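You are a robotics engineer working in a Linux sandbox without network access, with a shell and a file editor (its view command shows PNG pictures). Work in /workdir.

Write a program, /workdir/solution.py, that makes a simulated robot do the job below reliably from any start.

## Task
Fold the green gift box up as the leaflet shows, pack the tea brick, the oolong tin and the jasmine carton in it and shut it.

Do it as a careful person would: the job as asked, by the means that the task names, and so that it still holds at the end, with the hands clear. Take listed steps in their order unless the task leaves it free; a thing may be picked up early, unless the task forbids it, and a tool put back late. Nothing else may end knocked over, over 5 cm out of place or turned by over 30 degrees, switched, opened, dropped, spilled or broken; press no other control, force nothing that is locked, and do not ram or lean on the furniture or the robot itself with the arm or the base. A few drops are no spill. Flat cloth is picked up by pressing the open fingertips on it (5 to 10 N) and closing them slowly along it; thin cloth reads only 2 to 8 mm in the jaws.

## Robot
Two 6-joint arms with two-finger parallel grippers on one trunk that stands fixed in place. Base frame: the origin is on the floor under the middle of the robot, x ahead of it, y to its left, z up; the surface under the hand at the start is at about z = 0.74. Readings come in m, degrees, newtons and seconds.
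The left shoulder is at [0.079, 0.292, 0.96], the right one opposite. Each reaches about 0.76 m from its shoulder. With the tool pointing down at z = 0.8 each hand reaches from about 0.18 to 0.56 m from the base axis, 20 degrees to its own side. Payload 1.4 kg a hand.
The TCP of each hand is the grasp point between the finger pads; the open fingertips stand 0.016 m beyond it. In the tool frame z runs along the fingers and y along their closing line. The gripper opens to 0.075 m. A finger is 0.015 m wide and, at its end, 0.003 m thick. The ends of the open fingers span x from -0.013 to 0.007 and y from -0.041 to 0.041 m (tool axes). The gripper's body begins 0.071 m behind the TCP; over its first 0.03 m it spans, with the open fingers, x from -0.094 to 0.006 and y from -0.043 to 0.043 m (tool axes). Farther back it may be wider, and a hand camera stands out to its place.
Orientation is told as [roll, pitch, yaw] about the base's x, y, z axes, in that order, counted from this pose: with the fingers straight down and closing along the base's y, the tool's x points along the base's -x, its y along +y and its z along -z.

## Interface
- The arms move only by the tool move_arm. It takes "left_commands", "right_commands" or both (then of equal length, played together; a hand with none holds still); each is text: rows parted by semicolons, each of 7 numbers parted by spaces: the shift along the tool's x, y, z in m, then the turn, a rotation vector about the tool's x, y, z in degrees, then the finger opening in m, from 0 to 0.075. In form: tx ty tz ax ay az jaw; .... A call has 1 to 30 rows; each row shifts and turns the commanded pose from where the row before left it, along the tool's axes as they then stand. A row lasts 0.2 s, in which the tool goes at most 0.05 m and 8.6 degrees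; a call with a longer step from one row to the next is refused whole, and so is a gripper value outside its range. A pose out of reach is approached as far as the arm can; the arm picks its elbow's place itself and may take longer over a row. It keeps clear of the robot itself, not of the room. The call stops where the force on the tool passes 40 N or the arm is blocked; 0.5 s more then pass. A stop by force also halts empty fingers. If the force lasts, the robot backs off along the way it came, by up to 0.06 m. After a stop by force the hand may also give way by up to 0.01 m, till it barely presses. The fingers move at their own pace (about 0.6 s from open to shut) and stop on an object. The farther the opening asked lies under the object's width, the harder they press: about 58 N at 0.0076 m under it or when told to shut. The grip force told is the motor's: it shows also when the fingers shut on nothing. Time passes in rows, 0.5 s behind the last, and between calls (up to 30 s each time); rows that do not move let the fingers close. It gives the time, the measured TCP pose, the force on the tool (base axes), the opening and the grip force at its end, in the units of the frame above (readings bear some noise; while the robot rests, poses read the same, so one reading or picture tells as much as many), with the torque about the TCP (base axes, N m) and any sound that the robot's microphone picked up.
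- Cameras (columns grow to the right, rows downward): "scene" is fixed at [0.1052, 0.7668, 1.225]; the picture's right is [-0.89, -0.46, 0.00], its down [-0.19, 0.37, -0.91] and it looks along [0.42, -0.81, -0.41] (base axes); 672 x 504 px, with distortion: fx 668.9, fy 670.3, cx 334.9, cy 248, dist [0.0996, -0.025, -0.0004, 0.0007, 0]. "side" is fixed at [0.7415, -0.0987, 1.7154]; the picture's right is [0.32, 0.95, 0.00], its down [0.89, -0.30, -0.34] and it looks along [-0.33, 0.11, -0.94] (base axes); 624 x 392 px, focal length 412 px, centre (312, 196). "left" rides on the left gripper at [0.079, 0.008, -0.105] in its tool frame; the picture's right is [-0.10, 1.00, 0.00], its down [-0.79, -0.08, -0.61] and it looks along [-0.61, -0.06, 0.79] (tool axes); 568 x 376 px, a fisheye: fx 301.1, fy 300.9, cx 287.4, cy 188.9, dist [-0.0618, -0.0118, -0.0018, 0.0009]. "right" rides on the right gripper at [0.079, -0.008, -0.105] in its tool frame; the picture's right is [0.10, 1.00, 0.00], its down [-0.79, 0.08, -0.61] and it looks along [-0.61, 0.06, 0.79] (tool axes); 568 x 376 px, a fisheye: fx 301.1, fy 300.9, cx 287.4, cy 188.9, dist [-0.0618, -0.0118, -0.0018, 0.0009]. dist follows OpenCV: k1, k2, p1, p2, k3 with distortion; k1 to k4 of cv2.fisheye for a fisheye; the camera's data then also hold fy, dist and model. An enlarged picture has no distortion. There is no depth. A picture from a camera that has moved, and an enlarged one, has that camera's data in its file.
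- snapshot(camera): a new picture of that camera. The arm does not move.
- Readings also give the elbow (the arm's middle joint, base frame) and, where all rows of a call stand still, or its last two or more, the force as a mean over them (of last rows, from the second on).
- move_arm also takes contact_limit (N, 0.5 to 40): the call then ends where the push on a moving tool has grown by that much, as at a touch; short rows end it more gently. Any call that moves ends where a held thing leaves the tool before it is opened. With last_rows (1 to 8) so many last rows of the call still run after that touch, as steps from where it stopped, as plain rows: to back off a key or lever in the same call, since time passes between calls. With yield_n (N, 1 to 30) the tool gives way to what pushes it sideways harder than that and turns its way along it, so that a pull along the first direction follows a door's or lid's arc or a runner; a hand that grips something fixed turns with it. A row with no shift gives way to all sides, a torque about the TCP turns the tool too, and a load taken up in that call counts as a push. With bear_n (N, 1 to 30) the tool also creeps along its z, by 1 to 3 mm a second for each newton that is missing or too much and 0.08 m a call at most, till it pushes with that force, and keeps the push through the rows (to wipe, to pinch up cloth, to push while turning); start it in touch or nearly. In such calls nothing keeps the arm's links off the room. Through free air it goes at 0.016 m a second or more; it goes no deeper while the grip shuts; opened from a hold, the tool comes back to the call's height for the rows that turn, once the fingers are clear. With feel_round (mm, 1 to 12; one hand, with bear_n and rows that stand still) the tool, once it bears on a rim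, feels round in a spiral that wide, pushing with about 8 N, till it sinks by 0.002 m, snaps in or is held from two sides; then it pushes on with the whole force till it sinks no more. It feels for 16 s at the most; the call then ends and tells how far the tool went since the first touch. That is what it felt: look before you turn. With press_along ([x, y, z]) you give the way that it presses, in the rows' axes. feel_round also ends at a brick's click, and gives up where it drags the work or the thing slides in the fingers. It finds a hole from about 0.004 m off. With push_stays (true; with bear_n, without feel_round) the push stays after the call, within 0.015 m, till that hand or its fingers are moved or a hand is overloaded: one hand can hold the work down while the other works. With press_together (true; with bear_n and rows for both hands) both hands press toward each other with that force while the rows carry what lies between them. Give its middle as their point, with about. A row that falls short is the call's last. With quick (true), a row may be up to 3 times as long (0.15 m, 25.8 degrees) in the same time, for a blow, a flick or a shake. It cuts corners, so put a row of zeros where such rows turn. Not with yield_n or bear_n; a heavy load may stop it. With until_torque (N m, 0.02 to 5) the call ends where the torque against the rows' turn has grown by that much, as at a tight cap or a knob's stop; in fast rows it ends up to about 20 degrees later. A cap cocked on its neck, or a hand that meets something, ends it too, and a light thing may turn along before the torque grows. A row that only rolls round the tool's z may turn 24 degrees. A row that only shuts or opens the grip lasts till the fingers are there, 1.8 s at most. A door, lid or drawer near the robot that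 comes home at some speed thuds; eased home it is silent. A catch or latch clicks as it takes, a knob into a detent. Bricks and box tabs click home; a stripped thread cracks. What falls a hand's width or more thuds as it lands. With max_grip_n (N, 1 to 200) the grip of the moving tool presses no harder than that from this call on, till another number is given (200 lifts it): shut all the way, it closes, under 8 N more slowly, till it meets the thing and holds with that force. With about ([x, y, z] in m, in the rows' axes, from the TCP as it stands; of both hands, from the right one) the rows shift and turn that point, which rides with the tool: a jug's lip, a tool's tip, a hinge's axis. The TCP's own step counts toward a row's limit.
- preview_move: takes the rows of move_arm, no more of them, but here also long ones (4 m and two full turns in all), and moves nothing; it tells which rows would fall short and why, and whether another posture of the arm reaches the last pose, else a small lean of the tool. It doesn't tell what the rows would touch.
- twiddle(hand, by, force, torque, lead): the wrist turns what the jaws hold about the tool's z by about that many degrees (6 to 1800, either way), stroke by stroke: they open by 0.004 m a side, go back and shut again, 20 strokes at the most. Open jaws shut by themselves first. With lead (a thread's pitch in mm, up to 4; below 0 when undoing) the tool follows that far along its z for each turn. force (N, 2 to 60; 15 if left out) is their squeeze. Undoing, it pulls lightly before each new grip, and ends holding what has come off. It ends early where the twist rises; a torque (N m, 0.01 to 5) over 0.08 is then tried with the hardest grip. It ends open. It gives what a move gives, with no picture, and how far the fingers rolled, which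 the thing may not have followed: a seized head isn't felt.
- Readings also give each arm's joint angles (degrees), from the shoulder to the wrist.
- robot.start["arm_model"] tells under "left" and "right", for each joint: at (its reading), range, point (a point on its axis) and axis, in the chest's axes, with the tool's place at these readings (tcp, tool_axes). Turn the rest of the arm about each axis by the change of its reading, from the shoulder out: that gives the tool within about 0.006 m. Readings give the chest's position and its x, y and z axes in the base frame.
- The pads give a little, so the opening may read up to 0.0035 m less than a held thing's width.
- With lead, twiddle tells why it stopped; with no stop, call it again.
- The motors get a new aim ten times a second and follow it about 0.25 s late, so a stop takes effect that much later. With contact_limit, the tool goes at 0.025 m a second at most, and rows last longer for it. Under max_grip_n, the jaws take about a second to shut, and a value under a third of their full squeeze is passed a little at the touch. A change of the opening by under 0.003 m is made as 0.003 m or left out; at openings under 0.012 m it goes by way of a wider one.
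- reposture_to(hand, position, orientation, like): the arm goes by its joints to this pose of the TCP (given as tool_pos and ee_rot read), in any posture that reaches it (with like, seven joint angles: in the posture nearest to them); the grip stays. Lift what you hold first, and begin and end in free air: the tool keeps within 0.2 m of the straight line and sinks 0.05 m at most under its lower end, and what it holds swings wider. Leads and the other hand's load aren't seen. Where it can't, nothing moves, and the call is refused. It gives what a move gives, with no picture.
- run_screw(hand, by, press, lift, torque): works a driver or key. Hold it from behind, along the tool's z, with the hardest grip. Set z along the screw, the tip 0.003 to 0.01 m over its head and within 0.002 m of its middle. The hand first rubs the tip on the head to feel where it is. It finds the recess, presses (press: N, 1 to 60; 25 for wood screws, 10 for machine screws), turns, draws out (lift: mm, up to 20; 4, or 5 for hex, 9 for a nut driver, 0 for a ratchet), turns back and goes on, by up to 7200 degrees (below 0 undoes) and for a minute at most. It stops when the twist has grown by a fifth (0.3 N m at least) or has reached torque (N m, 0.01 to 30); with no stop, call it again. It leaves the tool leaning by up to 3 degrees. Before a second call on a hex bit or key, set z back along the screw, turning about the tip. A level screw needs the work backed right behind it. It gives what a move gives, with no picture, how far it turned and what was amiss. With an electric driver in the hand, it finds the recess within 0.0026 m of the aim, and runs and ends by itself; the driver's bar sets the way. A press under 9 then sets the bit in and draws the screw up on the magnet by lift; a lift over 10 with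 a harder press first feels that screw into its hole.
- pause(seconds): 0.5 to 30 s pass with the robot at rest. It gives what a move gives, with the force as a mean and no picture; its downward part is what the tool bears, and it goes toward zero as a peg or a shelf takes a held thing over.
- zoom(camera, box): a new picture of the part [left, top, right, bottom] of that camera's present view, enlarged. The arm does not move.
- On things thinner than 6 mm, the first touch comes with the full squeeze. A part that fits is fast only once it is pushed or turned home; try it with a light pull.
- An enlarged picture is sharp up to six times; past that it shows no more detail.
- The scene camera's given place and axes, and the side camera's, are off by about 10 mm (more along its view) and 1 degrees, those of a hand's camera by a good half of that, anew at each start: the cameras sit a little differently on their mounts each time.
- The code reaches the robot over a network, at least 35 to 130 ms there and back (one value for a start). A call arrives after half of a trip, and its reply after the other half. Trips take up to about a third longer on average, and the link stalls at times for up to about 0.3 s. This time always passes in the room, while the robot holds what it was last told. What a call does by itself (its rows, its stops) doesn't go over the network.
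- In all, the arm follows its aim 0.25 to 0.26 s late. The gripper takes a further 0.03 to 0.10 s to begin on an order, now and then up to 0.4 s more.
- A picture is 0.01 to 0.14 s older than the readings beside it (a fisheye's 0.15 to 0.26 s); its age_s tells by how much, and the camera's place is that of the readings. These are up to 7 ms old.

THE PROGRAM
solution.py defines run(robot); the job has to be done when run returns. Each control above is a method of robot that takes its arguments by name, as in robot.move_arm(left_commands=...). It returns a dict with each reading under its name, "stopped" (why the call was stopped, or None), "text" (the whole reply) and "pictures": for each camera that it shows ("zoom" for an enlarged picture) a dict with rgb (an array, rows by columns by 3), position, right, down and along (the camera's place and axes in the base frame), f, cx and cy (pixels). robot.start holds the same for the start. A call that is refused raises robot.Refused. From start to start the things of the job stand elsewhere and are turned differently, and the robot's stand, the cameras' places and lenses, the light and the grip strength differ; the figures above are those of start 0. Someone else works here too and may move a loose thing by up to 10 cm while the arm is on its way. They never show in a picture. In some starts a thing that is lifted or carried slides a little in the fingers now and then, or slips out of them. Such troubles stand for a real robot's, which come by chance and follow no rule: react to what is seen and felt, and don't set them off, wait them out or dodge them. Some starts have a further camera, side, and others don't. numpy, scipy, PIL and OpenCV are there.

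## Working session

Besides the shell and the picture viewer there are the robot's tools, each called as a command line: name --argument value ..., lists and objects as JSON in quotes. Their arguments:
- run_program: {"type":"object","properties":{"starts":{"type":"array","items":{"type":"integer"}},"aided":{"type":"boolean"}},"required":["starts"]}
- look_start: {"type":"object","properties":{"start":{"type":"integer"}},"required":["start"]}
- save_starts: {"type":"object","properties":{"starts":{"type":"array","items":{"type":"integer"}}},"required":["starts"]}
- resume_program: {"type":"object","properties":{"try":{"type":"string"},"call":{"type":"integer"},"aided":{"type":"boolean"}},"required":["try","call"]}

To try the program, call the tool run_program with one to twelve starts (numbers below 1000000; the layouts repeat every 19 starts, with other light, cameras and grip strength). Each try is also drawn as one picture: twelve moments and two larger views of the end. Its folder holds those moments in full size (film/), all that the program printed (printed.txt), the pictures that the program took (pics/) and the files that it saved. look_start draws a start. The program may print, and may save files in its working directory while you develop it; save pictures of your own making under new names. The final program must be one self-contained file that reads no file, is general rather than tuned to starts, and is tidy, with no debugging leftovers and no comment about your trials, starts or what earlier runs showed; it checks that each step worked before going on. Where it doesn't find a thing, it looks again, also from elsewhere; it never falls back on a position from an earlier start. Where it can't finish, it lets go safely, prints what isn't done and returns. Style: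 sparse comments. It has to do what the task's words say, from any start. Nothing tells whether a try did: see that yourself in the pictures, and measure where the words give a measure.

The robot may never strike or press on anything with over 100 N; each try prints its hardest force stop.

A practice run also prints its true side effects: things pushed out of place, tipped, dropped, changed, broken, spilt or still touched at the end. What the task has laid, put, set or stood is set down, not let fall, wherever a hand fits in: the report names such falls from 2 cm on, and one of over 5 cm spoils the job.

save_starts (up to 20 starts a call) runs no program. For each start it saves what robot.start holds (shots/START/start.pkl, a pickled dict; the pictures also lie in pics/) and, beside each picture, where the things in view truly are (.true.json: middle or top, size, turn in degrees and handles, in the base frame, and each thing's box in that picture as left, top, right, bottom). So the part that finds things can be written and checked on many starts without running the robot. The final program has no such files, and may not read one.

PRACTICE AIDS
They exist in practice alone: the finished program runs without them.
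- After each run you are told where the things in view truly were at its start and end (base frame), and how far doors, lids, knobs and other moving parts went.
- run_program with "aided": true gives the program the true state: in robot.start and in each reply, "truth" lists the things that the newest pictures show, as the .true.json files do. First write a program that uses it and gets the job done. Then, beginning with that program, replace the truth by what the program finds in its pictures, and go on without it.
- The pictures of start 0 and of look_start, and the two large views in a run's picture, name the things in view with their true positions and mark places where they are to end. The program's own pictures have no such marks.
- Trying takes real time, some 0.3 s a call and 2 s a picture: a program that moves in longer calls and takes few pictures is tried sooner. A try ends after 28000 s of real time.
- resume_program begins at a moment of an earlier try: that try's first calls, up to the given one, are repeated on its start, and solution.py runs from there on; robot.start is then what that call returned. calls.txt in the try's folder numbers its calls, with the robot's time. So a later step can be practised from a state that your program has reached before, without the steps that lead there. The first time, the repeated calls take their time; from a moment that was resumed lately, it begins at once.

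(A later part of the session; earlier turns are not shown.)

```bash
cd /workdir/dev; cat s10_math.py s20_box.py s30_flat.py
```

```text
"""Folds the green gift box from its flat blank, packs the three teas and shuts the lid."""
import re
from contextlib import suppress

import cv2
import numpy as np
from scipy.optimize import least_squares
from scipy.spatial import cKDTree
from scipy.spatial.transform import Rotation

X, Y, Z = np.eye(3)
LEFT, RIGHT = 'left', 'right'
DOWN = np.diag([-1., 1., -1.])
TABLE = 0.74


class GiveUp(Exception):
    """The job cannot be finished."""


class Hitch(Exception):
    """One attempt has gone wrong; the hands must withdraw before the next."""


def unit(v):
    v = np.asarray(v, float)
    return v / np.linalg.norm(v, axis=-1, keepdims=True)


def spin(axis, rad):
    k = np.array([[0, -axis[2], axis[1]], [axis[2], 0, -axis[0]], [-axis[1], axis[0], 0]])
    return np.eye(3) + np.sin(rad) * k + (1 - np.cos(rad)) * k @ k


def rot(axis, deg):
    return spin(unit(axis), np.radians(deg))


def rotvec(R):
    return Rotation.from_matrix(R).as_rotvec()


def pose(R=np.eye(3), p=(0, 0, 0)):
    M = np.eye(4)
    M[:3, :3], M[:3, 3] = R, p
    return M


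def inv(M):
    return pose(M[:3, :3].T, -M[:3, :3].T @ M[:3, 3])


def twist(v):
    angle = np.linalg.norm(v[3:])
    return pose(spin(v[3:] / angle, angle) if angle > 0 else np.eye(3), v[:3])


def untwist(M):
    return np.r_[M[:3, 3], rotvec(M[:3, :3])]


def apply(M, p):
    return np.asarray(p, float) @ M[:3, :3].T + M[:3, 3]


def flat_pose(x, y, yaw, z=TABLE):
    return pose(rot(Z, yaw), (x, y, z))


def yaw_of(M):
    return np.degrees(np.arctan2(M[1, 0], M[0, 0]))


def wrap(deg):
    return (deg + 180) % 360 - 180


def close_to(A, B, metres, degrees):
    return np.linalg.norm((A - B)[:2, 3]) < metres and abs(wrap(yaw_of(A) - yaw_of(B))) < degrees


def attitude(along, stalk):
    """Tool axes with the fingers pointing `along` and the camera stalk toward `stalk`."""
    z = unit(along)
    x = unit(np.asarray(stalk, float) - z * (z @ stalk))
    return np.c_[x, np.cross(z, x), z]


class Chain:
    """Kinematics of one arm, as its joints read."""
    MOVING = [0, 1, 3, 4, 5, 6]

    def __init__(self, model, chest):
        k = self.MOVING
        self.rest = np.radians(np.array(model['at'])[k])
        self.limits = np.radians(np.array(model['range'])[k])
        self.points = np.array(model['point'])[k] + chest
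        self.axes = unit(np.array(model['axis'])[k])
        self.tool = pose(Rotation.from_matrix(np.array(model['tool_axes']).T).as_matrix(), model['tcp'] + chest)

    def full(self, q):
        R, p, points, axes = np.eye(3), np.zeros(3), [], []
        for point, axis, angle in zip(self.points, self.axes, q - self.rest):
            points.append(R @ point + p)
            axes.append(R @ axis)
            turn = spin(axis, angle)
            p, R = p + R @ (point - turn @ point), R @ turn
        M, points, axes = pose(R, p) @ self.tool, np.array(points), np.array(axes)
        return M, np.r_[np.cross(axes, M[:3, 3] - points).T, axes.T], points

    def fk(self, q):
        return self.full(q)[0]

    def ik(self, M, q, limits=None, lever=0.2):
        """The nearest joints within the limits, and how many metres and radians they miss M by."""
        low, high = (self.limits if limits is None else limits).T
        for _ in range(40):
            F, J, _ = self.full(q)
            err = np.r_[M[:3, 3] - F[:3, 3], lever * rotvec(M[:3, :3] @ F[:3, :3].T)]
            J[3:] *= lever
            for _ in range(2):
                step = np.linalg.solve(J.T @ J + (1e-5 + 0.1 * err @ err) * np.eye(6), J.T @ err)
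                J[:, (q <= low) & (step < 0) | (q >= high) & (step > 0)] = 0
            if np.abs(step).max() < 1e-5:
                break
            q = np.clip(q + step * min(1, 0.4 / np.abs(step).max()), low, high)
        return q, np.linalg.norm(err[:3]), np.linalg.norm(err[3:]) / lever


class Picture:
    """An image with its lens model and the camera's pose in the base frame."""

    def __init__(self, data):
        self.rgb = data['rgb']
        self.h, self.w = self.rgb.shape[:2]
        axes = np.c_[data['right'], data['down'], data['along']]
        self.pose = pose(Rotation.from_matrix(axes).as_matrix(), data['position'])
        self.f = np.array([data['f'], data.get('fy', data['f'])])
        self.c = np.array([data['cx'], data['cy']], float)
        self.k = np.array(data.get('dist', [0] * 5), float)
        self.fisheye = data.get('model') == 'fisheye'

    def pixels(self, P):
        k = self.k
        if self.fisheye:
            r = np.hypot(P[..., 0], P[..., 1]) + 1e-12
            t = np.minimum(np.arctan2(r, P[..., 2]), 1.5)
            xy = P[..., :2] * (t * np.polyval([*k[3::-1], 1], t * t) / r)[..., None]
        else:
            xy = P[..., :2] / np.maximum(P[..., 2:], 1e-3)
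            x, y = xy[..., 0], xy[..., 1]
            r2 = np.minimum(x * x + y * y, 1.)
            skew = np.stack([2 * k[2] * x * y + k[3] * (r2 + 2 * x * x), k[2] * (r2 + 2 * y * y) + 2 * k[3] * x * y], -1)
            xy = xy * np.polyval([k[4], k[1], k[0], 1], r2)[..., None] + skew
        return xy * self.f + self.c

    def project(self, P, camera=None):
        camera = self.pose if camera is None else camera
        return self.pixels((np.asarray(P, float) - camera[:3, 3]) @ camera[:3, :3])

    def rays(self, uv):
        d = (np.asarray(uv, float) - self.c) / self.f
        if self.fisheye:
            r = np.linalg.norm(d, axis=-1) + 1e-12
            t = r
            for _ in range(12):
                t = r / np.polyval([*self.k[3::-1], 1], np.minimum(t, 1.4) ** 2)
            return np.concatenate([d * (np.sin(t) / r)[..., None], np.cos(t)[..., None]], -1)
        v = np.concatenate([d, np.ones_like(d[..., :1])], -1)
        for _ in range(6):
            v[..., :2] += d - (self.pixels(v) - self.c) / self.f
        return unit(v)


def sample(image, uv, outside=np.nan, method=cv2.INTER_LINEAR):
    uv = np.clip(uv, -1e4, 1e4).astype(np.float32) - 0.5
    return cv2.remap(image, uv[..., 0], uv[..., 1], method, borderValue=(outside,) * 4)


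# Box frame: origin on the table under the middle of the base, x to the right, y toward the lid.
HALF = 0.0015


def card_panels():
    """name: (parent, point on the crease, crease axis, outline on the flat blank)."""
    def across_x(half):
        return half + [(-x, y) for x, y in half[::-1]]

    def across_y(half):
        return half + [(x, -y) for x, y in half[::-1]]

    front = [(90, -54), (90, -111.5), (10.7, -111.5), (9.3, -106.2), (5.3, -102.2), (0.1, -100.8)]
    tuck = [(77, 216.2), (77, 247), (75.5, 254.7), (71.1, 261.1), (64.7, 265.5), (57, 267)]
    ear = [(90, 57.3), (135.5, 57.3), (139.2, 61), (139.2, 93.5), (114.2, 107.8), (90, 109.3)]
    wing = [(82, 113.9), (90.4, 115.3), (97.8, 118.8), (105.5, 124.5), (114, 133.7), (122.2, 144.6),
            (130.3, 158.4), (130.3, 192), (82, 208.5)]
    cut = {'base': (None, (0, 0), X, across_x([(93, -54), (93, 54)])),
           'front': ('base', (0, -54), -X, across_x(front)),
           'back': ('base', (0, 54), X, across_x([(90, 54), (90, 112)])),
           'lid': ('back', (0, 112), X, across_x([(82, 112), (82, 216.2)])),
           'tuck': ('lid', (0, 216.2), X, across_x(tuck))}
    sides = {'front ear': ('front', 90, [(x, -y) for x, y in ear]),
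             'back ear': ('back', 90, ear),
             'outer': ('base', 93, across_y([(93, 54), (98, 55), (151.3, 55)])),
             'top': ('outer', 151.3, across_y([(151.3, 51.2), (158, 50.9)])),
             'inner': ('top', 158, across_y([(158, 50.9), (213, 48.2)])),
             'wing': ('lid', 82, wing)}
    for name, (parent, crease, outline) in sides.items():
        for side in (-1, 1):
            middle = side * crease, (outline[0][1] + outline[-1][1]) / 2
            cut[name, side] = (parent if parent in cut else (parent, side), middle, -side * Y,
                               [(side * x, y) for x, y in outline])
    panels = {}
    for name, (parent, crease, axis, outline) in cut.items():
        outline = np.array(outline, np.float32) / 1000
        if cv2.contourArea(outline, True) < 0:
            outline = outline[::-1].copy()
        panels[name] = (parent, np.r_[np.array(crease) / 1000, HALF], axis, outline)
    return panels


PANELS = card_panels()
NAMES = list(PANELS)
SLOTS = [np.array([(84, 16.7), (84, 39.5), (88.7, 39.5), (88.7, 16.7)])[::sx * sy] * (sx, sy) / 1000
         for sx in (1, -1) for sy in (1, -1)]
CENTROID = np.array([0, 0.055, 0])


def panel_frames(angles):
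    """For each panel, what takes its points from the flat blank to the box frame."""
    frames = {'base': np.eye(4)}
    for name, (parent, crease, axis, _) in PANELS.items():
        if parent:
            R = rot(axis, angles.get(name, 0.))
            frames[name] = frames[parent] @ pose(R, crease - R @ crease)
    return frames


def edge_samples(step=0.003):
    """Points along all outlines: their panel, the panel across the edge (-1 if cut), place, direction."""
    rows = []
    for i, name in enumerate(NAMES):
        for loop in [PANELS[name][3]] + (SLOTS if name == 'base' else []):
            for a, b in zip(loop, np.roll(loop, -1, 0)):
                count, d = int(round(np.linalg.norm(b - a) / step)), unit(b - a)
                for p in a + np.outer(np.arange(count) + 0.5, b - a) / max(count, 1):
                    beyond = float(p[0] + d[1] * 5e-4), float(p[1] - d[0] * 5e-4)
                    across = [j for j, other in enumerate(NAMES)
                              if j != i and cv2.pointPolygonTest(PANELS[other][3], beyond, False) > 0]
                    rows.append((i, (across + [-1])[0], *p, HALF, *d, 0))
    rows = np.array(rows)
    return rows[:, 0].astype(int), rows[:, 1].astype(int), rows[:, 2:5], rows[:, 5:8]


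EDGE_PANEL, EDGE_ACROSS, EDGE_POINT, EDGE_DIR = edge_samples()


def box_points(angles, step=0.008):
    """Points all over the panels, in the box frame."""
    frames, points = panel_frames(angles), []
    for name, (*_, outline) in PANELS.items():
        low, high = outline.min(0), outline.max(0)
        grid = np.stack(np.meshgrid(*[np.linspace(a, b, int((b - a) / step) + 2) for a, b in zip(low, high)]), -1).reshape(-1, 2)
        grid = grid[[cv2.pointPolygonTest(outline, (float(x), float(y)), True) > -0.003 for x, y in grid]]
        points.append(apply(frames[name], np.c_[grid, np.full(len(grid), HALF)]))
    return np.concatenate(points)


class Crease:
    """A crease in the base frame. Angles count from the unfolded panel, x along the crease."""

    def __init__(self, box, name, angles):
        parent, point, axis, _ = PANELS[name]
        frame = box @ panel_frames(angles)[parent]
        self.origin, self.up = apply(frame, point), frame[:3, 2]
        axis = frame[:3, :3] @ axis
        self.out, self.ahead = np.cross(self.up, axis), axis * np.sign(axis @ (1, 0, 1))

    def ray(self, angle):
        return np.cos(np.radians(angle)) * self.out + np.sin(np.radians(angle)) * self.up

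    def point(self, angle, radius, x=0., outside=0.):
        return self.origin + radius * self.ray(angle) - outside * self.ray(angle + 90) + x * self.ahead

    def angle(self, p):
        return (np.degrees(np.arctan2((p - self.origin) @ self.up, (p - self.origin) @ self.out)) + 90) % 360 - 90

    def radius(self, p):
        return np.linalg.norm(np.cross(p - self.origin, self.ahead))

    def astride(self, angle, pitch=0.):
        """Tool axes with a finger on either face of the panel, the wrist drawn toward the robot by pitch."""
        return attitude(self.ahead * np.tan(np.radians(pitch)) - self.ray(angle), -self.ahead)


def greenness(rgb):
    a = rgb.astype(np.float32)
    return (a[..., 1] - a[..., 0] + 0.6) / (a[..., 1] + a[..., 0] + 12)


def find_blank(views):
    """Rough pose of the flat blank, and how well it matches."""
    cell = 0.005
    xs, ys = np.arange(-0.1, 0.95, cell), np.arange(-0.65, 0.65, cell)
    grid = np.stack([*np.meshgrid(xs, ys, indexing='ij'), np.full((len(xs), len(ys)), TABLE)], -1)
    vote = sum(sample((2 * view.green()[0] - 1) * view.free, view.project(grid), 0) for view in views)
    vote, best = np.clip(vote, -1, 1), (-1, None)
    for yaw in range(0, 360, 3):
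        shape = np.zeros((117, 117), np.uint8)
        for *_, outline in PANELS.values():
            corners = outline @ rot(Z, yaw)[:2, :2].T / cell + 58
            cv2.fillPoly(shape, [np.round(corners[:, ::-1]).astype(np.int32)], 1)
        rim = cv2.dilate(shape, np.ones((11, 11), np.uint8)) - shape
        template = (shape / shape.sum() - rim / rim.sum()).astype(np.float32) / 2
        _, score, _, (j, i) = cv2.minMaxLoc(cv2.matchTemplate(vote, template, cv2.TM_CCORR))
        if score > best[0]:
            best = score, flat_pose(xs[i + 58], ys[j + 58], yaw)
    return best[::-1]


def find_edges(rgb, uv, normal, width):
    """Where green ends along each normal: whether it does within the width, and how many pixels off."""
    if not len(uv):
        return np.zeros(0, bool), np.zeros(0)
    steps, rows = np.arange(-width - 2, width + 2.1, 0.5), np.arange(len(uv))
    colours = sample(rgb, uv[:, None] + normal[:, None] * steps[:, None])
    profile, hue, steps = np.nan_to_num(colours[..., 1] - colours[..., 0]), greenness(colours), steps[4:-4]
    drop = profile[:, 3:-5] - profile[:, 5:-3]
    score = np.where((hue[:, :-8] > 0.06) & (hue[:, 8:] < 0.06), drop, 0) * np.exp(-0.5 * (steps / width) ** 2)
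    j = np.clip(score.argmax(1), 1, len(steps) - 2)
    a, b, c = drop[rows, j - 1], drop[rows, j], drop[rows, j + 1]
    return score[rows, j] > 2, steps[j] + 0.5 * np.clip(0.5 * (a - c) / np.minimum(a - 2 * b + c, -1e-6), -1, 1)


def fit_flat(view, camera, widths=(25, 16, 10, 6, 4, 3, 3)):
    """Refines the camera's pose in the box frame on the flat blank's outline: pose, information, inliers."""
    cut = EDGE_ACROSS < 0
    P, D, picture = EDGE_POINT[cut] + HALF * Z, EDGE_DIR[cut], view.picture
    for width in widths:
        uv = picture.project(P, camera)
        normal = unit(picture.project(P + D * 1e-3, camera) - uv + 1e-9) @ [[0, 1], [-1, 0]]
        normal *= np.sign(((picture.project(P + np.cross(D, Z) * 1e-3, camera) - uv) * normal).sum(1))[:, None]
        found, offset = find_edges(view.rgb, uv, normal, width)
        found &= sample(view.free, uv[None], 0)[0] > 0.9
        if found.sum() < 20:
            return camera, None, 0
        err = offset[found]
        J = np.array([((picture.project(P, camera @ twist(v)) - uv) * normal).sum(1) for v in np.eye(6) * 1e-5])
        J, x = J.T[found] / 1e-5, np.zeros(6)
        for _ in range(6):
            weight = 1 / (1 + ((err - J @ x) / (width / 5)) ** 2) ** 2
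            info = J.T @ (J * weight[:, None])
            x = np.linalg.solve(info + np.diag([1e4] * 3 + [4e2] * 3) * width, J.T @ (weight * err))
        camera = camera @ twist(x)
    return camera, info, int((np.abs(err - J @ x) < 1.2).sum())
```

```bash
cd /workdir/dev; cat s35_view.py s37_items.py s40_rig.py
```

```text
WOOD = np.array([125., 88., 58.])
TABLE_GRID = np.stack(np.meshgrid(np.arange(0.28, 0.66, 0.01), np.arange(-0.5, 0.5, 0.01), [TABLE]), -1)[:, :, 0]


class View:
    """A picture from a known camera pose, tinted so that the table's wood has its usual colour."""

    def __init__(self, picture, camera, mount=None, tint=None):
        self.picture, self.camera, self.mount, self.tint = picture, camera, mount, tint
        rgb = cv2.GaussianBlur(picture.rgb.astype(np.float32), (0, 0), 0.4 + min(picture.f[0] / 1200, 0.8))
        if tint is None:
            wood = sample(rgb, picture.project(TABLE_GRID, camera), 0).reshape(-1, 3)
            wood = wood[(wood[:, 0] > 1.1 * wood[:, 1]) & (wood.sum(1) > 50)]
            self.tint = (WOOD / np.median(wood, 0)).astype(np.float32) if len(wood) > 20 else 1
        self.rgb = rgb * self.tint
        self.free = np.ones(rgb.shape[:2], np.float32)
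        for side in (-1, 1) if mount is not None else ():
            hull = cv2.convexHull(picture.project(finger_outline(side), mount).astype(np.int32))
            cv2.fillConvexPoly(self.free, hull, 0)
            cv2.polylines(self.free, [hull], True, 0, int(picture.f[0] / 40))

    def project(self, P):
        return self.picture.project(P, self.camera)

    def green(self):
        """How green each pixel is, from 0 to 1, and the same with thin lines closed."""
        green = np.clip((greenness(self.rgb) - 0.02) / 0.08, 0, 1)
        size = int(self.picture.f[0] / 130) * 2 + 1
        return green, cv2.morphologyEx(green, cv2.MORPH_CLOSE, cv2.getStructuringElement(cv2.MORPH_ELLIPSE, (size, size)))


def slab(name):
    """A panel's outline on both faces, its sides' outward normals and which of them are cut edges."""
    a = PANELS[name][3].astype(float)
    normals = unit(np.roll(a, -1, 0) - a) @ [[0, -1], [1, 0]]
    beyond = (a + np.roll(a, -1, 0)) / 2 + 5e-4 * normals
    cut = [all(cv2.pointPolygonTest(outline, tuple(p), False) < 0 for *_, outline in PANELS.values()) for p in beyond]
    return np.array([np.c_[a, np.full(len(a), z)] for z in (0, 2 * HALF)]), normals, np.array(cut)


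SLABS = {name: slab(name) for name in NAMES}
GOLD = np.array([[(x * (74.2 + w), 164.1 + y * (45.1 + w), 0) for x, y in ((1, 1), (-1, 1), (-1, -1), (1, -1))] for w in (1, -1)]) / 1000
RANGES = {'front': (-3, 125), 'back': (-3, 125), 'lid': (-30, 94), 'tuck': (-5, 120),
          **{(kind, side): span for side in (-1, 1) for kind, span in
             {'front ear': (-45, 110), 'back ear': (-45, 110), 'outer': (-2, 95), 'top': (-2, 100), 'inner': (-2, 110), 'wing': (-15, 108)}.items()}}


def model_edges():
    """Points on the outlines of both faces and of the lid's gold frame: panel, place, direction, outward normal."""
    k = (np.abs(np.abs(EDGE_POINT[:, :2]) - (0.115, 0.056)) > (0.025, 0.003)).any(1)  # the slits beside the ears do not show
    panel, point, direction = [EDGE_PANEL[k]] * 2, [EDGE_POINT[k] - HALF * Z, EDGE_POINT[k] + HALF * Z], [EDGE_DIR[k]] * 2
    normal = [np.cross(EDGE_DIR[k], Z)] * 2
    for a, b in zip(GOLD.reshape(-1, 3), np.roll(GOLD, -1, 1).reshape(-1, 3)):
        panel.append(np.full(30, NAMES.index('lid')))
        point.append(np.linspace(a, b, 32)[1:-1])
        direction.append(np.tile(unit(b - a), (30, 1)))
        normal.append(np.zeros((30, 3)))
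    return [np.concatenate(part) for part in (panel, point, direction, normal)]


MODEL_EDGES = model_edges()


def hanging_on(name):
    """The panel and all that turn with it."""
    return [name] + [panel for child in NAMES if PANELS[child][0] == name for panel in hanging_on(child)]


def render(picture, eye, angles, scale=1., names=NAMES, under=None):
    """Inverse depth and label of each pixel of a pinhole picture: 0, or twice the panel's number, plus 1 where it is not green."""
    size = np.array([int(picture.w * scale), int(picture.h * scale)])
    depth, label = (a.copy() for a in under) if under else (np.zeros(size[::-1], np.float32), np.zeros(size[::-1], np.uint8))
    f, c, frames = picture.f * scale, picture.c * scale - 0.5, panel_frames(angles)
    for name in names:
        (faces, normals, cut), M, code = SLABS[name], eye @ frames[name], 2 * NAMES.index(name) + 2
        P, origin = apply(M, faces), -M[:3, 3] @ M[:3, :3]
        uv, near = P[..., :2] / np.maximum(P[..., 2:], 0.02) * f + c, int(origin[2] > HALF)
        low, high = np.maximum(uv.min((0, 1)), 0).astype(int), np.minimum(uv.max((0, 1)) + 2, size).astype(int)
        if (high <= low).any():
            continue
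        patch, corners = np.zeros((high - low)[::-1], np.uint8), np.round((uv - low) * 16).astype(np.int32)
        cv2.fillPoly(patch, [corners[near]], code, shift=4)
        for k in np.flatnonzero(((origin[:2] - faces[0, :, :2]) * normals).sum(1) > 0):
            cv2.fillConvexPoly(patch, corners[[0, 1, 1, 0], [k, k, k + 1 - len(cut), k + 1 - len(cut)]], code + int(cut[k]), shift=4)
        if name == 'lid' and not near:
            cv2.fillPoly(patch, np.round((picture.pixels(apply(M, GOLD)) * scale - 0.5 - low) * 16).astype(np.int32), code + 1, shift=4)
        plane = (M[:3, 2] / (M[:3, 2] @ P[near, 0] + 1e-9)).astype(np.float32)
        u, v = (((np.arange(low[k], high[k]) - c[k]) / f[k]).astype(np.float32) for k in (0, 1))
        nearness = np.clip(plane[0] * u + (plane[1] * v + plane[2])[:, None], 1 / P[..., 2].max(), 1 / P[..., 2].min())
        part = np.s_[low[1]:high[1], low[0]:high[0]]
        seen = (patch > 0) & (nearness > depth[part])
        np.copyto(depth[part], nearness, where=seen)
        np.copyto(label[part], patch, where=seen)
    return depth, label


def search_pose(views, box, angles):
    """Where the box, folded like this, lies best within the green of all the views."""
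    cell, reach, half = 0.006, 24, 72
    steps = np.arange(-half, half + 1) * cell
    points = box_points(angles, 0.018)
    grid = np.stack(np.meshgrid(steps, steps, np.arange(0, points[:, 2].max() + cell, cell), indexing='ij'), -1) + box[:3, 3]
    volume = sum(sample((2 * view.green()[1] - 1) * view.free, view.project(grid.reshape(len(steps), -1, 3)), 0) for view in views)
    volume, best = volume.reshape(grid.shape[:3]) / len(views), (-9,)
    shifts = steps[half - reach:half + reach + 1]
    for turn in range(-180, 180, 4):
        R = rot(Z, turn) @ box[:3, :3]
        cells = np.maximum(np.round(points @ R.T / cell).astype(int) + (half - reach, half - reach, 0), 0)
        score = np.mean([volume[i:i + len(shifts), j:j + len(shifts), k] for i, j, k in cells], 0)
        score = score - 0.4 * np.hypot(shifts[:, None], shifts) - min(abs(turn) * 0.002, 0.05)
        i, j = np.unravel_index(score.argmax(), score.shape)
        if score[i, j] > best[0]:
            best = score[i, j], pose(R, box[:3, 3] + (shifts[i], shifts[j], 0))
    return best[1]


class BoxFit:
    """Fits the box's place and its creases' angles to enlarged pictures."""
    SCALE = 0.5

    def __init__(self, views, box, angles, loose):
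        self.views, self.box, self.angles, self.loose = views, box, dict(angles), [name for name in NAMES if name in loose]
        self.cameras = [view.camera for view in views]
        self.maps = []
        for view in views:
            green, closed = view.green()
            lines = 4 * cv2.GaussianBlur(closed - green, (0, 0), 2.) - closed
            self.maps.append([cv2.resize(a * view.free, None, fx=self.SCALE, fy=self.SCALE, interpolation=cv2.INTER_AREA)
                              for a in (2 * closed - 1, lines)])

    def draw(self, box, angles, names=NAMES, under=(None, None)):
        return [render(view.picture, inv(camera) @ box, angles, self.SCALE, names, layers)
                for view, camera, layers in zip(self.views, self.cameras, under)]

    def score(self, drawings):
        """The green that the card covers and the lines that its cut edges lie on, in square millimetres."""
        return sum((cv2.sumElems(cv2.copyTo(solid, label))[0] + cv2.sumElems(cv2.copyTo(lines, label & 1))[0])
                   * (430 / self.SCALE / view.picture.f[0]) ** 2 for (_, label), (solid, lines), view in zip(drawings, self.maps, self.views))

    def rate(self, box):
        return self.score(self.draw(box, self.angles))

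    def align(self, guesses):
        """Takes the best of these places and shifts it for as long as the outline fits better."""
        self.box = max(guesses, key=self.rate)
        best = self.rate(self.box)
        for size in (4, 2, 1):
            for move in np.r_[np.eye(3), -np.eye(3)] * (0.003, 0.003, 1.2) * size:
                while (merit := self.rate(self.box @ flat_pose(*move, 0))) > best:
                    best, self.box = merit, self.box @ flat_pose(*move, 0)

    def scan(self, name):
        """Tries a crease's whole range; it stays as it is unless the pictures speak against that."""
        moving = hanging_on(name)
        rest = self.draw(self.box, self.angles, [other for other in NAMES if other not in moving])
        rate = lambda angle: self.score(self.draw(self.box, {**self.angles, name: angle}, moving, rest))
        best = max(np.arange(*RANGES[name], 3.), key=rate)
        if rate(best) > rate(self.angles[name]) + 100:
            self.angles[name] = float(best)

    def unpack(self, x):
        box = pose(spin(Z, x[2]) @ self.box[:3, :3], self.box[:3, 3] + (*x[:2], 0))
        angles = {**self.angles, **{name: self.angles[name] + np.degrees(turn) for name, turn in zip(self.loose, x[3:])}}
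        return box, angles, [camera @ twist(v) for camera, v in zip(self.cameras, x[len(self.loose) + 3:].reshape(-1, 6))]

    def edge_pixels(self, x, chosen, shift=0.):
        box, angles, cameras = self.unpack(x)
        frames, (panel, point, direction, _) = box @ np.array([*map(panel_frames(angles).get, NAMES)]), MODEL_EDGES
        return [view.picture.project(np.einsum('nij,nj->ni', frames[panel[k], :3, :3], point[k] + shift * direction[k]) + frames[panel[k], :3, 3], camera)
                for view, camera, k in zip(self.views, cameras, chosen)]

    def match_edges(self, x, width):
        """For each view: which model edges part green from not green, their normals, and how far off they are seen."""
        panel, point, _, outward = MODEL_EDGES
        box, angles, cameras = self.unpack(x)
        frames, everything, matches = panel_frames(angles), [slice(None)] * len(self.views), []
        for view, camera, uv, ahead in zip(self.views, cameras, self.edge_pixels(x, everything), self.edge_pixels(x, everything, 1e-3)):
            label = render(view.picture, inv(camera) @ box, angles)[1].astype(np.float32)
            sight = np.array([apply(inv(box @ frames[name]), camera[:3, 3]) for name in NAMES])[panel] - point
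            facing = (sight[:, 2] * (point[:, 2] - HALF) > 0) | ((sight * outward).sum(1) > 0)
            normal = unit(ahead - uv + 1e-9) @ [[0, 1], [-1, 0]]
            spots = uv[:, None] + normal[:, None] * np.array([-1.7, 1.7])[:, None]
            sides = sample(label, spots, 0, cv2.INTER_NEAREST).astype(int)
            green = (sides > 0) & (sides % 2 == 0)
            clear = (sample(view.free, spots, 0).min(1) > 0.9) & (sample(view.rgb, spots, 0).max((1, 2)) > 12)
            k = np.flatnonzero(facing & clear & (green[:, 0] != green[:, 1]) & (sides // 2 - 1 == panel[:, None]).any(1))
            normal = normal[k] * np.where(green[k, :1], 1, -1)
            found, offset = find_edges(view.rgb, uv[k], normal, width)
            matches.append((k[found], normal[found], offset[found], len(k)))
        return zip(*matches)

    def refine(self, widths, place=(0.02, 0.2), creases=0.1, cameras=(0.0005, 0.002)):
        """Draws the model's edges onto those in the pictures; the arguments tell how freely each part may move."""
        firm = np.r_[place[0], place, [creases] * len(self.loose), np.tile(np.repeat(cameras, 3), len(self.views))] ** -2.
        x = np.zeros(len(firm))
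        for width in widths:
            chosen, normals, offsets, counts = self.match_edges(x, width)
            across = lambda x: (np.concatenate(self.edge_pixels(x, chosen)) * np.concatenate(normals)).sum(1)
            here, err, step = across(x), np.concatenate(offsets), np.zeros(len(x))
            J = np.array([across(x + d) - here for d in np.eye(len(x)) * 1e-6]).T / 1e-6
            for scale in (2, 3, 4, 4, 4, 4):
                weight = 0.3 / (1 + ((err - J @ step) * scale / width) ** 2) ** 2
                step = np.linalg.solve(J.T @ (J * weight[:, None]) + np.diag(firm), J.T @ (weight * err) - firm * x)
            x = x + step
        self.box, self.angles, self.cameras = self.unpack(x)
        self.angles.update({name: np.clip(self.angles[name], *RANGES[name]) for name in self.loose})
        self.agreement = (np.abs(err - J @ step) < 1.5).sum() / max(sum(counts), 200)

    def solve(self, changed, guess):
        """The whole fit; `changed` names the creases that have most likely moved."""
        self.align([self.box, guess])
        self.refine((10, 5), creases=0.004)
        for name in changed * (1 + (len(changed) > 1)):
            self.scan(name)
        for _ in range(4):
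            self.refine((10, 6, 3))
            before = dict(self.angles)
            for name in self.loose:
                self.scan(name)
            if all(abs(self.angles[name] - before[name]) < 12 for name in NAMES):
                break
        self.refine((8, 5, 3, 3))
        return self


ITEM_HEIGHT = 0.021
ITEM_FACE = np.array([(0.02, 0.035), (-0.02, 0.035), (-0.02, -0.035), (0.02, -0.035)])
TILES = [np.array([x, y, TABLE]) for x in (0.25, 0.45, 0.65) for y in np.arange(-0.52, 0.5, 0.2)]


def stand_out(rgb, name):
    """A map in which this item is bright and its dot and the table are dark, in light or shade."""
    r, g, b = np.log(rgb + 5).transpose(2, 0, 1)
    if name == 'oolong tin':
        return np.clip(r - g, 0.4, 1.2)
    if name == 'jasmine carton':
        return np.clip(g - b - np.maximum(r - g - 0.4, 0) - 2 * np.maximum(g - r, 0), 0.5, 1.3)
    return np.minimum(r, b + 0.25) - 2 * np.clip(g - b - 0.45, 0, 0.3) - np.clip(r - g - 0.55, 0, 0.5)


def slopes(image):
    smooth = cv2.GaussianBlur(image, (0, 0), 1.)
    return np.dstack([cv2.Sobel(smooth, -1, 1, 0), cv2.Sobel(smooth, -1, 0, 1)]) / 8


def match_item(view, name, middle, reach, sides, cell=0.003, yaws=range(0, 360, 6)):
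    """How well the item's outline, colour and dot match the view, up to 1, at their best place within reach of the middle."""
    half = int(0.06 / cell)
    steps = np.arange(-half - int(reach / cell), half + int(reach / cell) + 1) * cell
    uv = view.project(np.stack(np.meshgrid(steps, steps, [ITEM_HEIGHT]), -1)[:, :, 0] + middle)
    shade, free = stand_out(sample(view.rgb, uv, 0), name), cv2.erode(sample(view.free, uv, 0), None)
    around = cv2.blur(shade * free, (2 * half,) * 2) / (cv2.blur(free, (2 * half,) * 2) + 1e-3)
    edges = slopes(shade)
    seen = np.dstack([edges / np.sqrt((edges ** 2).sum(2, keepdims=True) + 0.002), np.clip((shade - around) / 0.3, -1, 1)]) * free[..., None]
    sight, best = view.camera[:3, 3] - middle, (-1, None)
    foot = sight[:2] * min(ITEM_HEIGHT / sight[2], 0.03 / np.linalg.norm(sight[:2])) * sides
    pixels = lambda P: np.round((P / cell + half) * 16).astype(np.int32)
    for yaw in yaws:
        R, (solid, dot) = rot(Z, yaw)[:2, :2], np.zeros((2, 2 * half + 1, 2 * half + 1), np.float32)
        face = (ITEM_FACE - np.sign(ITEM_FACE) * cell / 2) @ R.T
        cv2.fillConvexPoly(solid, cv2.convexHull(pixels(np.r_[face, face + foot])), 1, shift=4)
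        cv2.circle(dot, pixels(R @ (0, 0.017)).tolist(), int((0.009 / cell - 0.3) * 16), 1, -1, shift=4)
        outline = sum(share * edge / np.linalg.norm(edge, axis=2).sum() for share, edge in ((0.55, slopes(solid)), (-0.2, slopes(dot))))
        template = np.dstack([outline, 0.25 * (solid - dot) / (solid - dot).sum()])
        _, merit, _, (i, j) = cv2.minMaxLoc(cv2.matchTemplate(seen, template, cv2.TM_CCORR))
        if merit > best[0]:
            best = merit, flat_pose(middle[0] + steps[i + half], middle[1] + steps[j + half], yaw, middle[2])
    return best


STIFFNESS = np.array([80., 80., 80., 10., 10., 10.])
TIP = np.array([0, 0, 0.016])
CAMERA = np.array([0.079, 0, -0.105])
OPEN = 0.075
FINGER_BALLS = np.array([(0, 2, 10, 8), (-8, 3, -4, 16), (-28, 5, -14, 16), (-50, 8, -28, 18), (-10, 8, -32, 20), (-78, 10, -42, 20)]) / 1000
HAND_BALLS = np.array([(x, y, -68, 26) for x in (-14, -44, -76) for y in (-22, 22)]
                      + [(-44, 0, -110, 36), (-44, 0, -165, 60), (30, 0, -118, 12), (55, 0, -118, 12), (87, 0, -116, 21)]) / 1000


class Way:
    """A waypoint: the tool's point `at` is at p with the attitude R and pushes with `force`."""

    def __init__(self, R, p, force=(0, 0, 0), jaw=None, at=TIP):
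        self.at, self.force, self.jaw = np.asarray(at, float), np.asarray(force, float), jaw
        self.pose = pose(R, p - R @ self.at)


class Arm:
    def __init__(self, name, start):
        self.name, self.side = name, 1 if name == LEFT else -1
        self.chain = Chain(start['arm_model'][name], np.array(start['chest position']))
        self.offset, self.mount = np.zeros(6), np.zeros(6)
        self.read(start)
        self.goal, self.target, self.jaw, self.lost = self.q, self.q, self.width, False

    def read(self, reply):
        get = lambda key: np.array(reply[f'{self.name}_{key}'])
        R = Rotation.from_euler('xyz', get('ee_rot'), degrees=True).as_matrix() @ DOWN
        self.q = self.chain.ik(pose(R, get('tool_pos')), np.radians(get('joint angles')[Chain.MOVING]))[0]
        self.width = float(get('grip_width'))

    @property
    def pose(self):
        return self.chain.fk(self.q + self.offset)

    def place(self, at=TIP):
        return apply(self.pose, at)

    def solve(self, M, seed=None):
        """Joint readings for the true tool pose M, leaning a little at a joint's end; None if it is out of reach."""
        limits = self.chain.limits + self.offset[:, None] + (0.035, -0.035)
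        q = self.chain.ik(M, (self.target if seed is None else seed) + self.offset, limits)[0]
        q, metres, radians = self.chain.ik(M, q, limits, 0.02)
        return q - self.offset if metres < 1e-3 and radians < 0.25 else None

    def lead(self, q, force, at):
        """How far the soft joints must be told beyond q to push with this force."""
        M, J, _ = self.chain.full(q)
        return J.T @ np.r_[force, np.cross(M[:3, :3] @ at, force)] / STIFFNESS

    def spheres(self, q):
        """Middles and radii of balls that enclose the hand and the forearm."""
        M, _, joints = self.chain.full(q + self.offset)
        balls = np.r_[HAND_BALLS, FINGER_BALLS + (0, self.jaw / 2, 0, 0), FINGER_BALLS * (1, -1, 1, 1) - (0, self.jaw / 2, 0, 0)]
        forearm = np.linspace(joints[3], joints[2], 6)
        return np.r_[apply(M, balls[:, :3]), forearm], np.r_[balls[:, 3], np.full(6, 0.045)]

    def levers(self, at):
        M, J, _ = self.chain.full(self.q)
        return J[:3].T + np.cross(J[3:].T, M[:3, :3] @ at)

    def give(self, direction, at):
        """How far the point `at` gives way for each newton along this direction."""
        return ((self.levers(at) @ direction) ** 2 / STIFFNESS).sum()

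    def push(self, at=TIP):
        """The force with which the point `at` pushes, from how far the joints trail their command."""
        weight = 1 / np.array([.5, .5, .5, .08, .08, .08])
        return np.linalg.lstsq(self.levers(at) * weight[:, None], STIFFNESS * (self.goal - self.q) * weight, rcond=None)[0]


class Rig:
    """Moves both soft arms by their joints."""

    def __init__(self, robot):
        self.robot = robot
        self.arms = {name: Arm(name, robot.start) for name in (LEFT, RIGHT)}
        self.clicks, self.carrying, self.swaying = 0, False, False

    def call(self, control, **args):
        reply = getattr(self.robot, control)(**args)
        if 'left_tool_pos' in reply:
            for arm in self.arms.values():
                arm.read(reply)
        self.clicks += reply['text'].count('click')
        self.swaying = control == 'move_arm'
        return reply

    def go(self, ways, **options):
        """ways: for each hand a Way or a list of them; the lists are played side by side."""
        paths = {}
        for hand, way in ways.items():
            arm, paths[hand] = self.arms[hand], []
            q, jaw = arm.target, arm.jaw
            for w in way if isinstance(way, list) else [way]:
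                q, jaw = arm.solve(w.pose, q), jaw if w.jaw is None else w.jaw
                if q is None:
                    raise Hitch(f'the {hand} hand cannot reach a pose that it needs')
                paths[hand].append((q + arm.lead(q, w.force, w.at), jaw))
            arm.target = q
        if not self.play(paths, **options):
            raise Hitch('a move was stopped')

    def play(self, paths, step=0.03, turn=7., hold=0, **options):
        """Plays lists of (joints, jaw); tells whether the arms were told all of it."""
        rows = {hand: [(self.arms[hand].goal, self.arms[hand].jaw)] for hand in paths}
        for i in range(max(map(len, paths.values()))):
            ends, count = {hand: path[min(i, len(path) - 1)] for hand, path in paths.items()}, 1
            for hand, (q, _) in ends.items():
                along = [self.arms[hand].chain.fk(x) for x in np.linspace(rows[hand][-1][0], q, 7)]
                for a, b in zip(along, along[1:]):
                    d = untwist(inv(a) @ b) * 6
                    count = max(count, np.linalg.norm(d[:3]) / step, np.degrees(np.linalg.norm(d[3:])) / turn)
            for hand, (q, jaw) in ends.items():
                rows[hand] += [(x, jaw) for x in np.linspace(rows[hand][-1][0], q, int(np.ceil(count)) + 1)[1:]]
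        for hand in rows:
            rows[hand] += rows[hand][-1:] * hold
        for first in range(0, len(rows[hand]) - 1, 30):
            texts = {}
            for hand in rows:
                arm, part = self.arms[hand], rows[hand][first:first + 31]
                poses = [arm.chain.fk(q) for q, _ in part]
                steps = [untwist(inv(a) @ b) for a, b in zip(poses, poses[1:])]
                texts[hand + '_commands'] = ';'.join(' '.join(f'{v:.6f}' for v in (*d[:3], *np.degrees(d[3:]), jaw))
                                                     for d, (_, jaw) in zip(steps, part[1:]))
                arm.goal, arm.jaw = part[-1]
            reply = self.call('move_arm', **texts, **options)
            if 'left the tool' in (reply['stopped'] or '') and not self.carrying:
                row = first + int(re.search(r'row (\d+)', reply['stopped'])[1])
                rest = {hand: rows[hand][row:] if hand in rows else [(arm.goal, arm.jaw)] for hand, arm in self.arms.items()}
                for arm in self.arms.values():
                    arm.goal = arm.q
                return self.play(rest, step=step, turn=turn, **options)
            short = [hand for hand in self.arms if reply['stopped'] or f'{hand} hand out of reach' in reply['text']]
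            for hand in short:
                arm = self.arms[hand]
                arm.goal, arm.target, arm.lost = arm.q, arm.q, True
            if short:
                return False
        return True

    def jaws(self, hand, opening, **options):
        return self.play({hand: [(self.arms[hand].goal, opening)]}, **options)

    def settle(self, *hands):
        """Takes up what friction has left between free hands and their targets."""
        arms = [self.arms[hand] for hand in hands]
        return self.play({a.name: [(a.goal + np.clip(a.target - a.q, -0.015, 0.015), a.jaw)] for a in arms})
```

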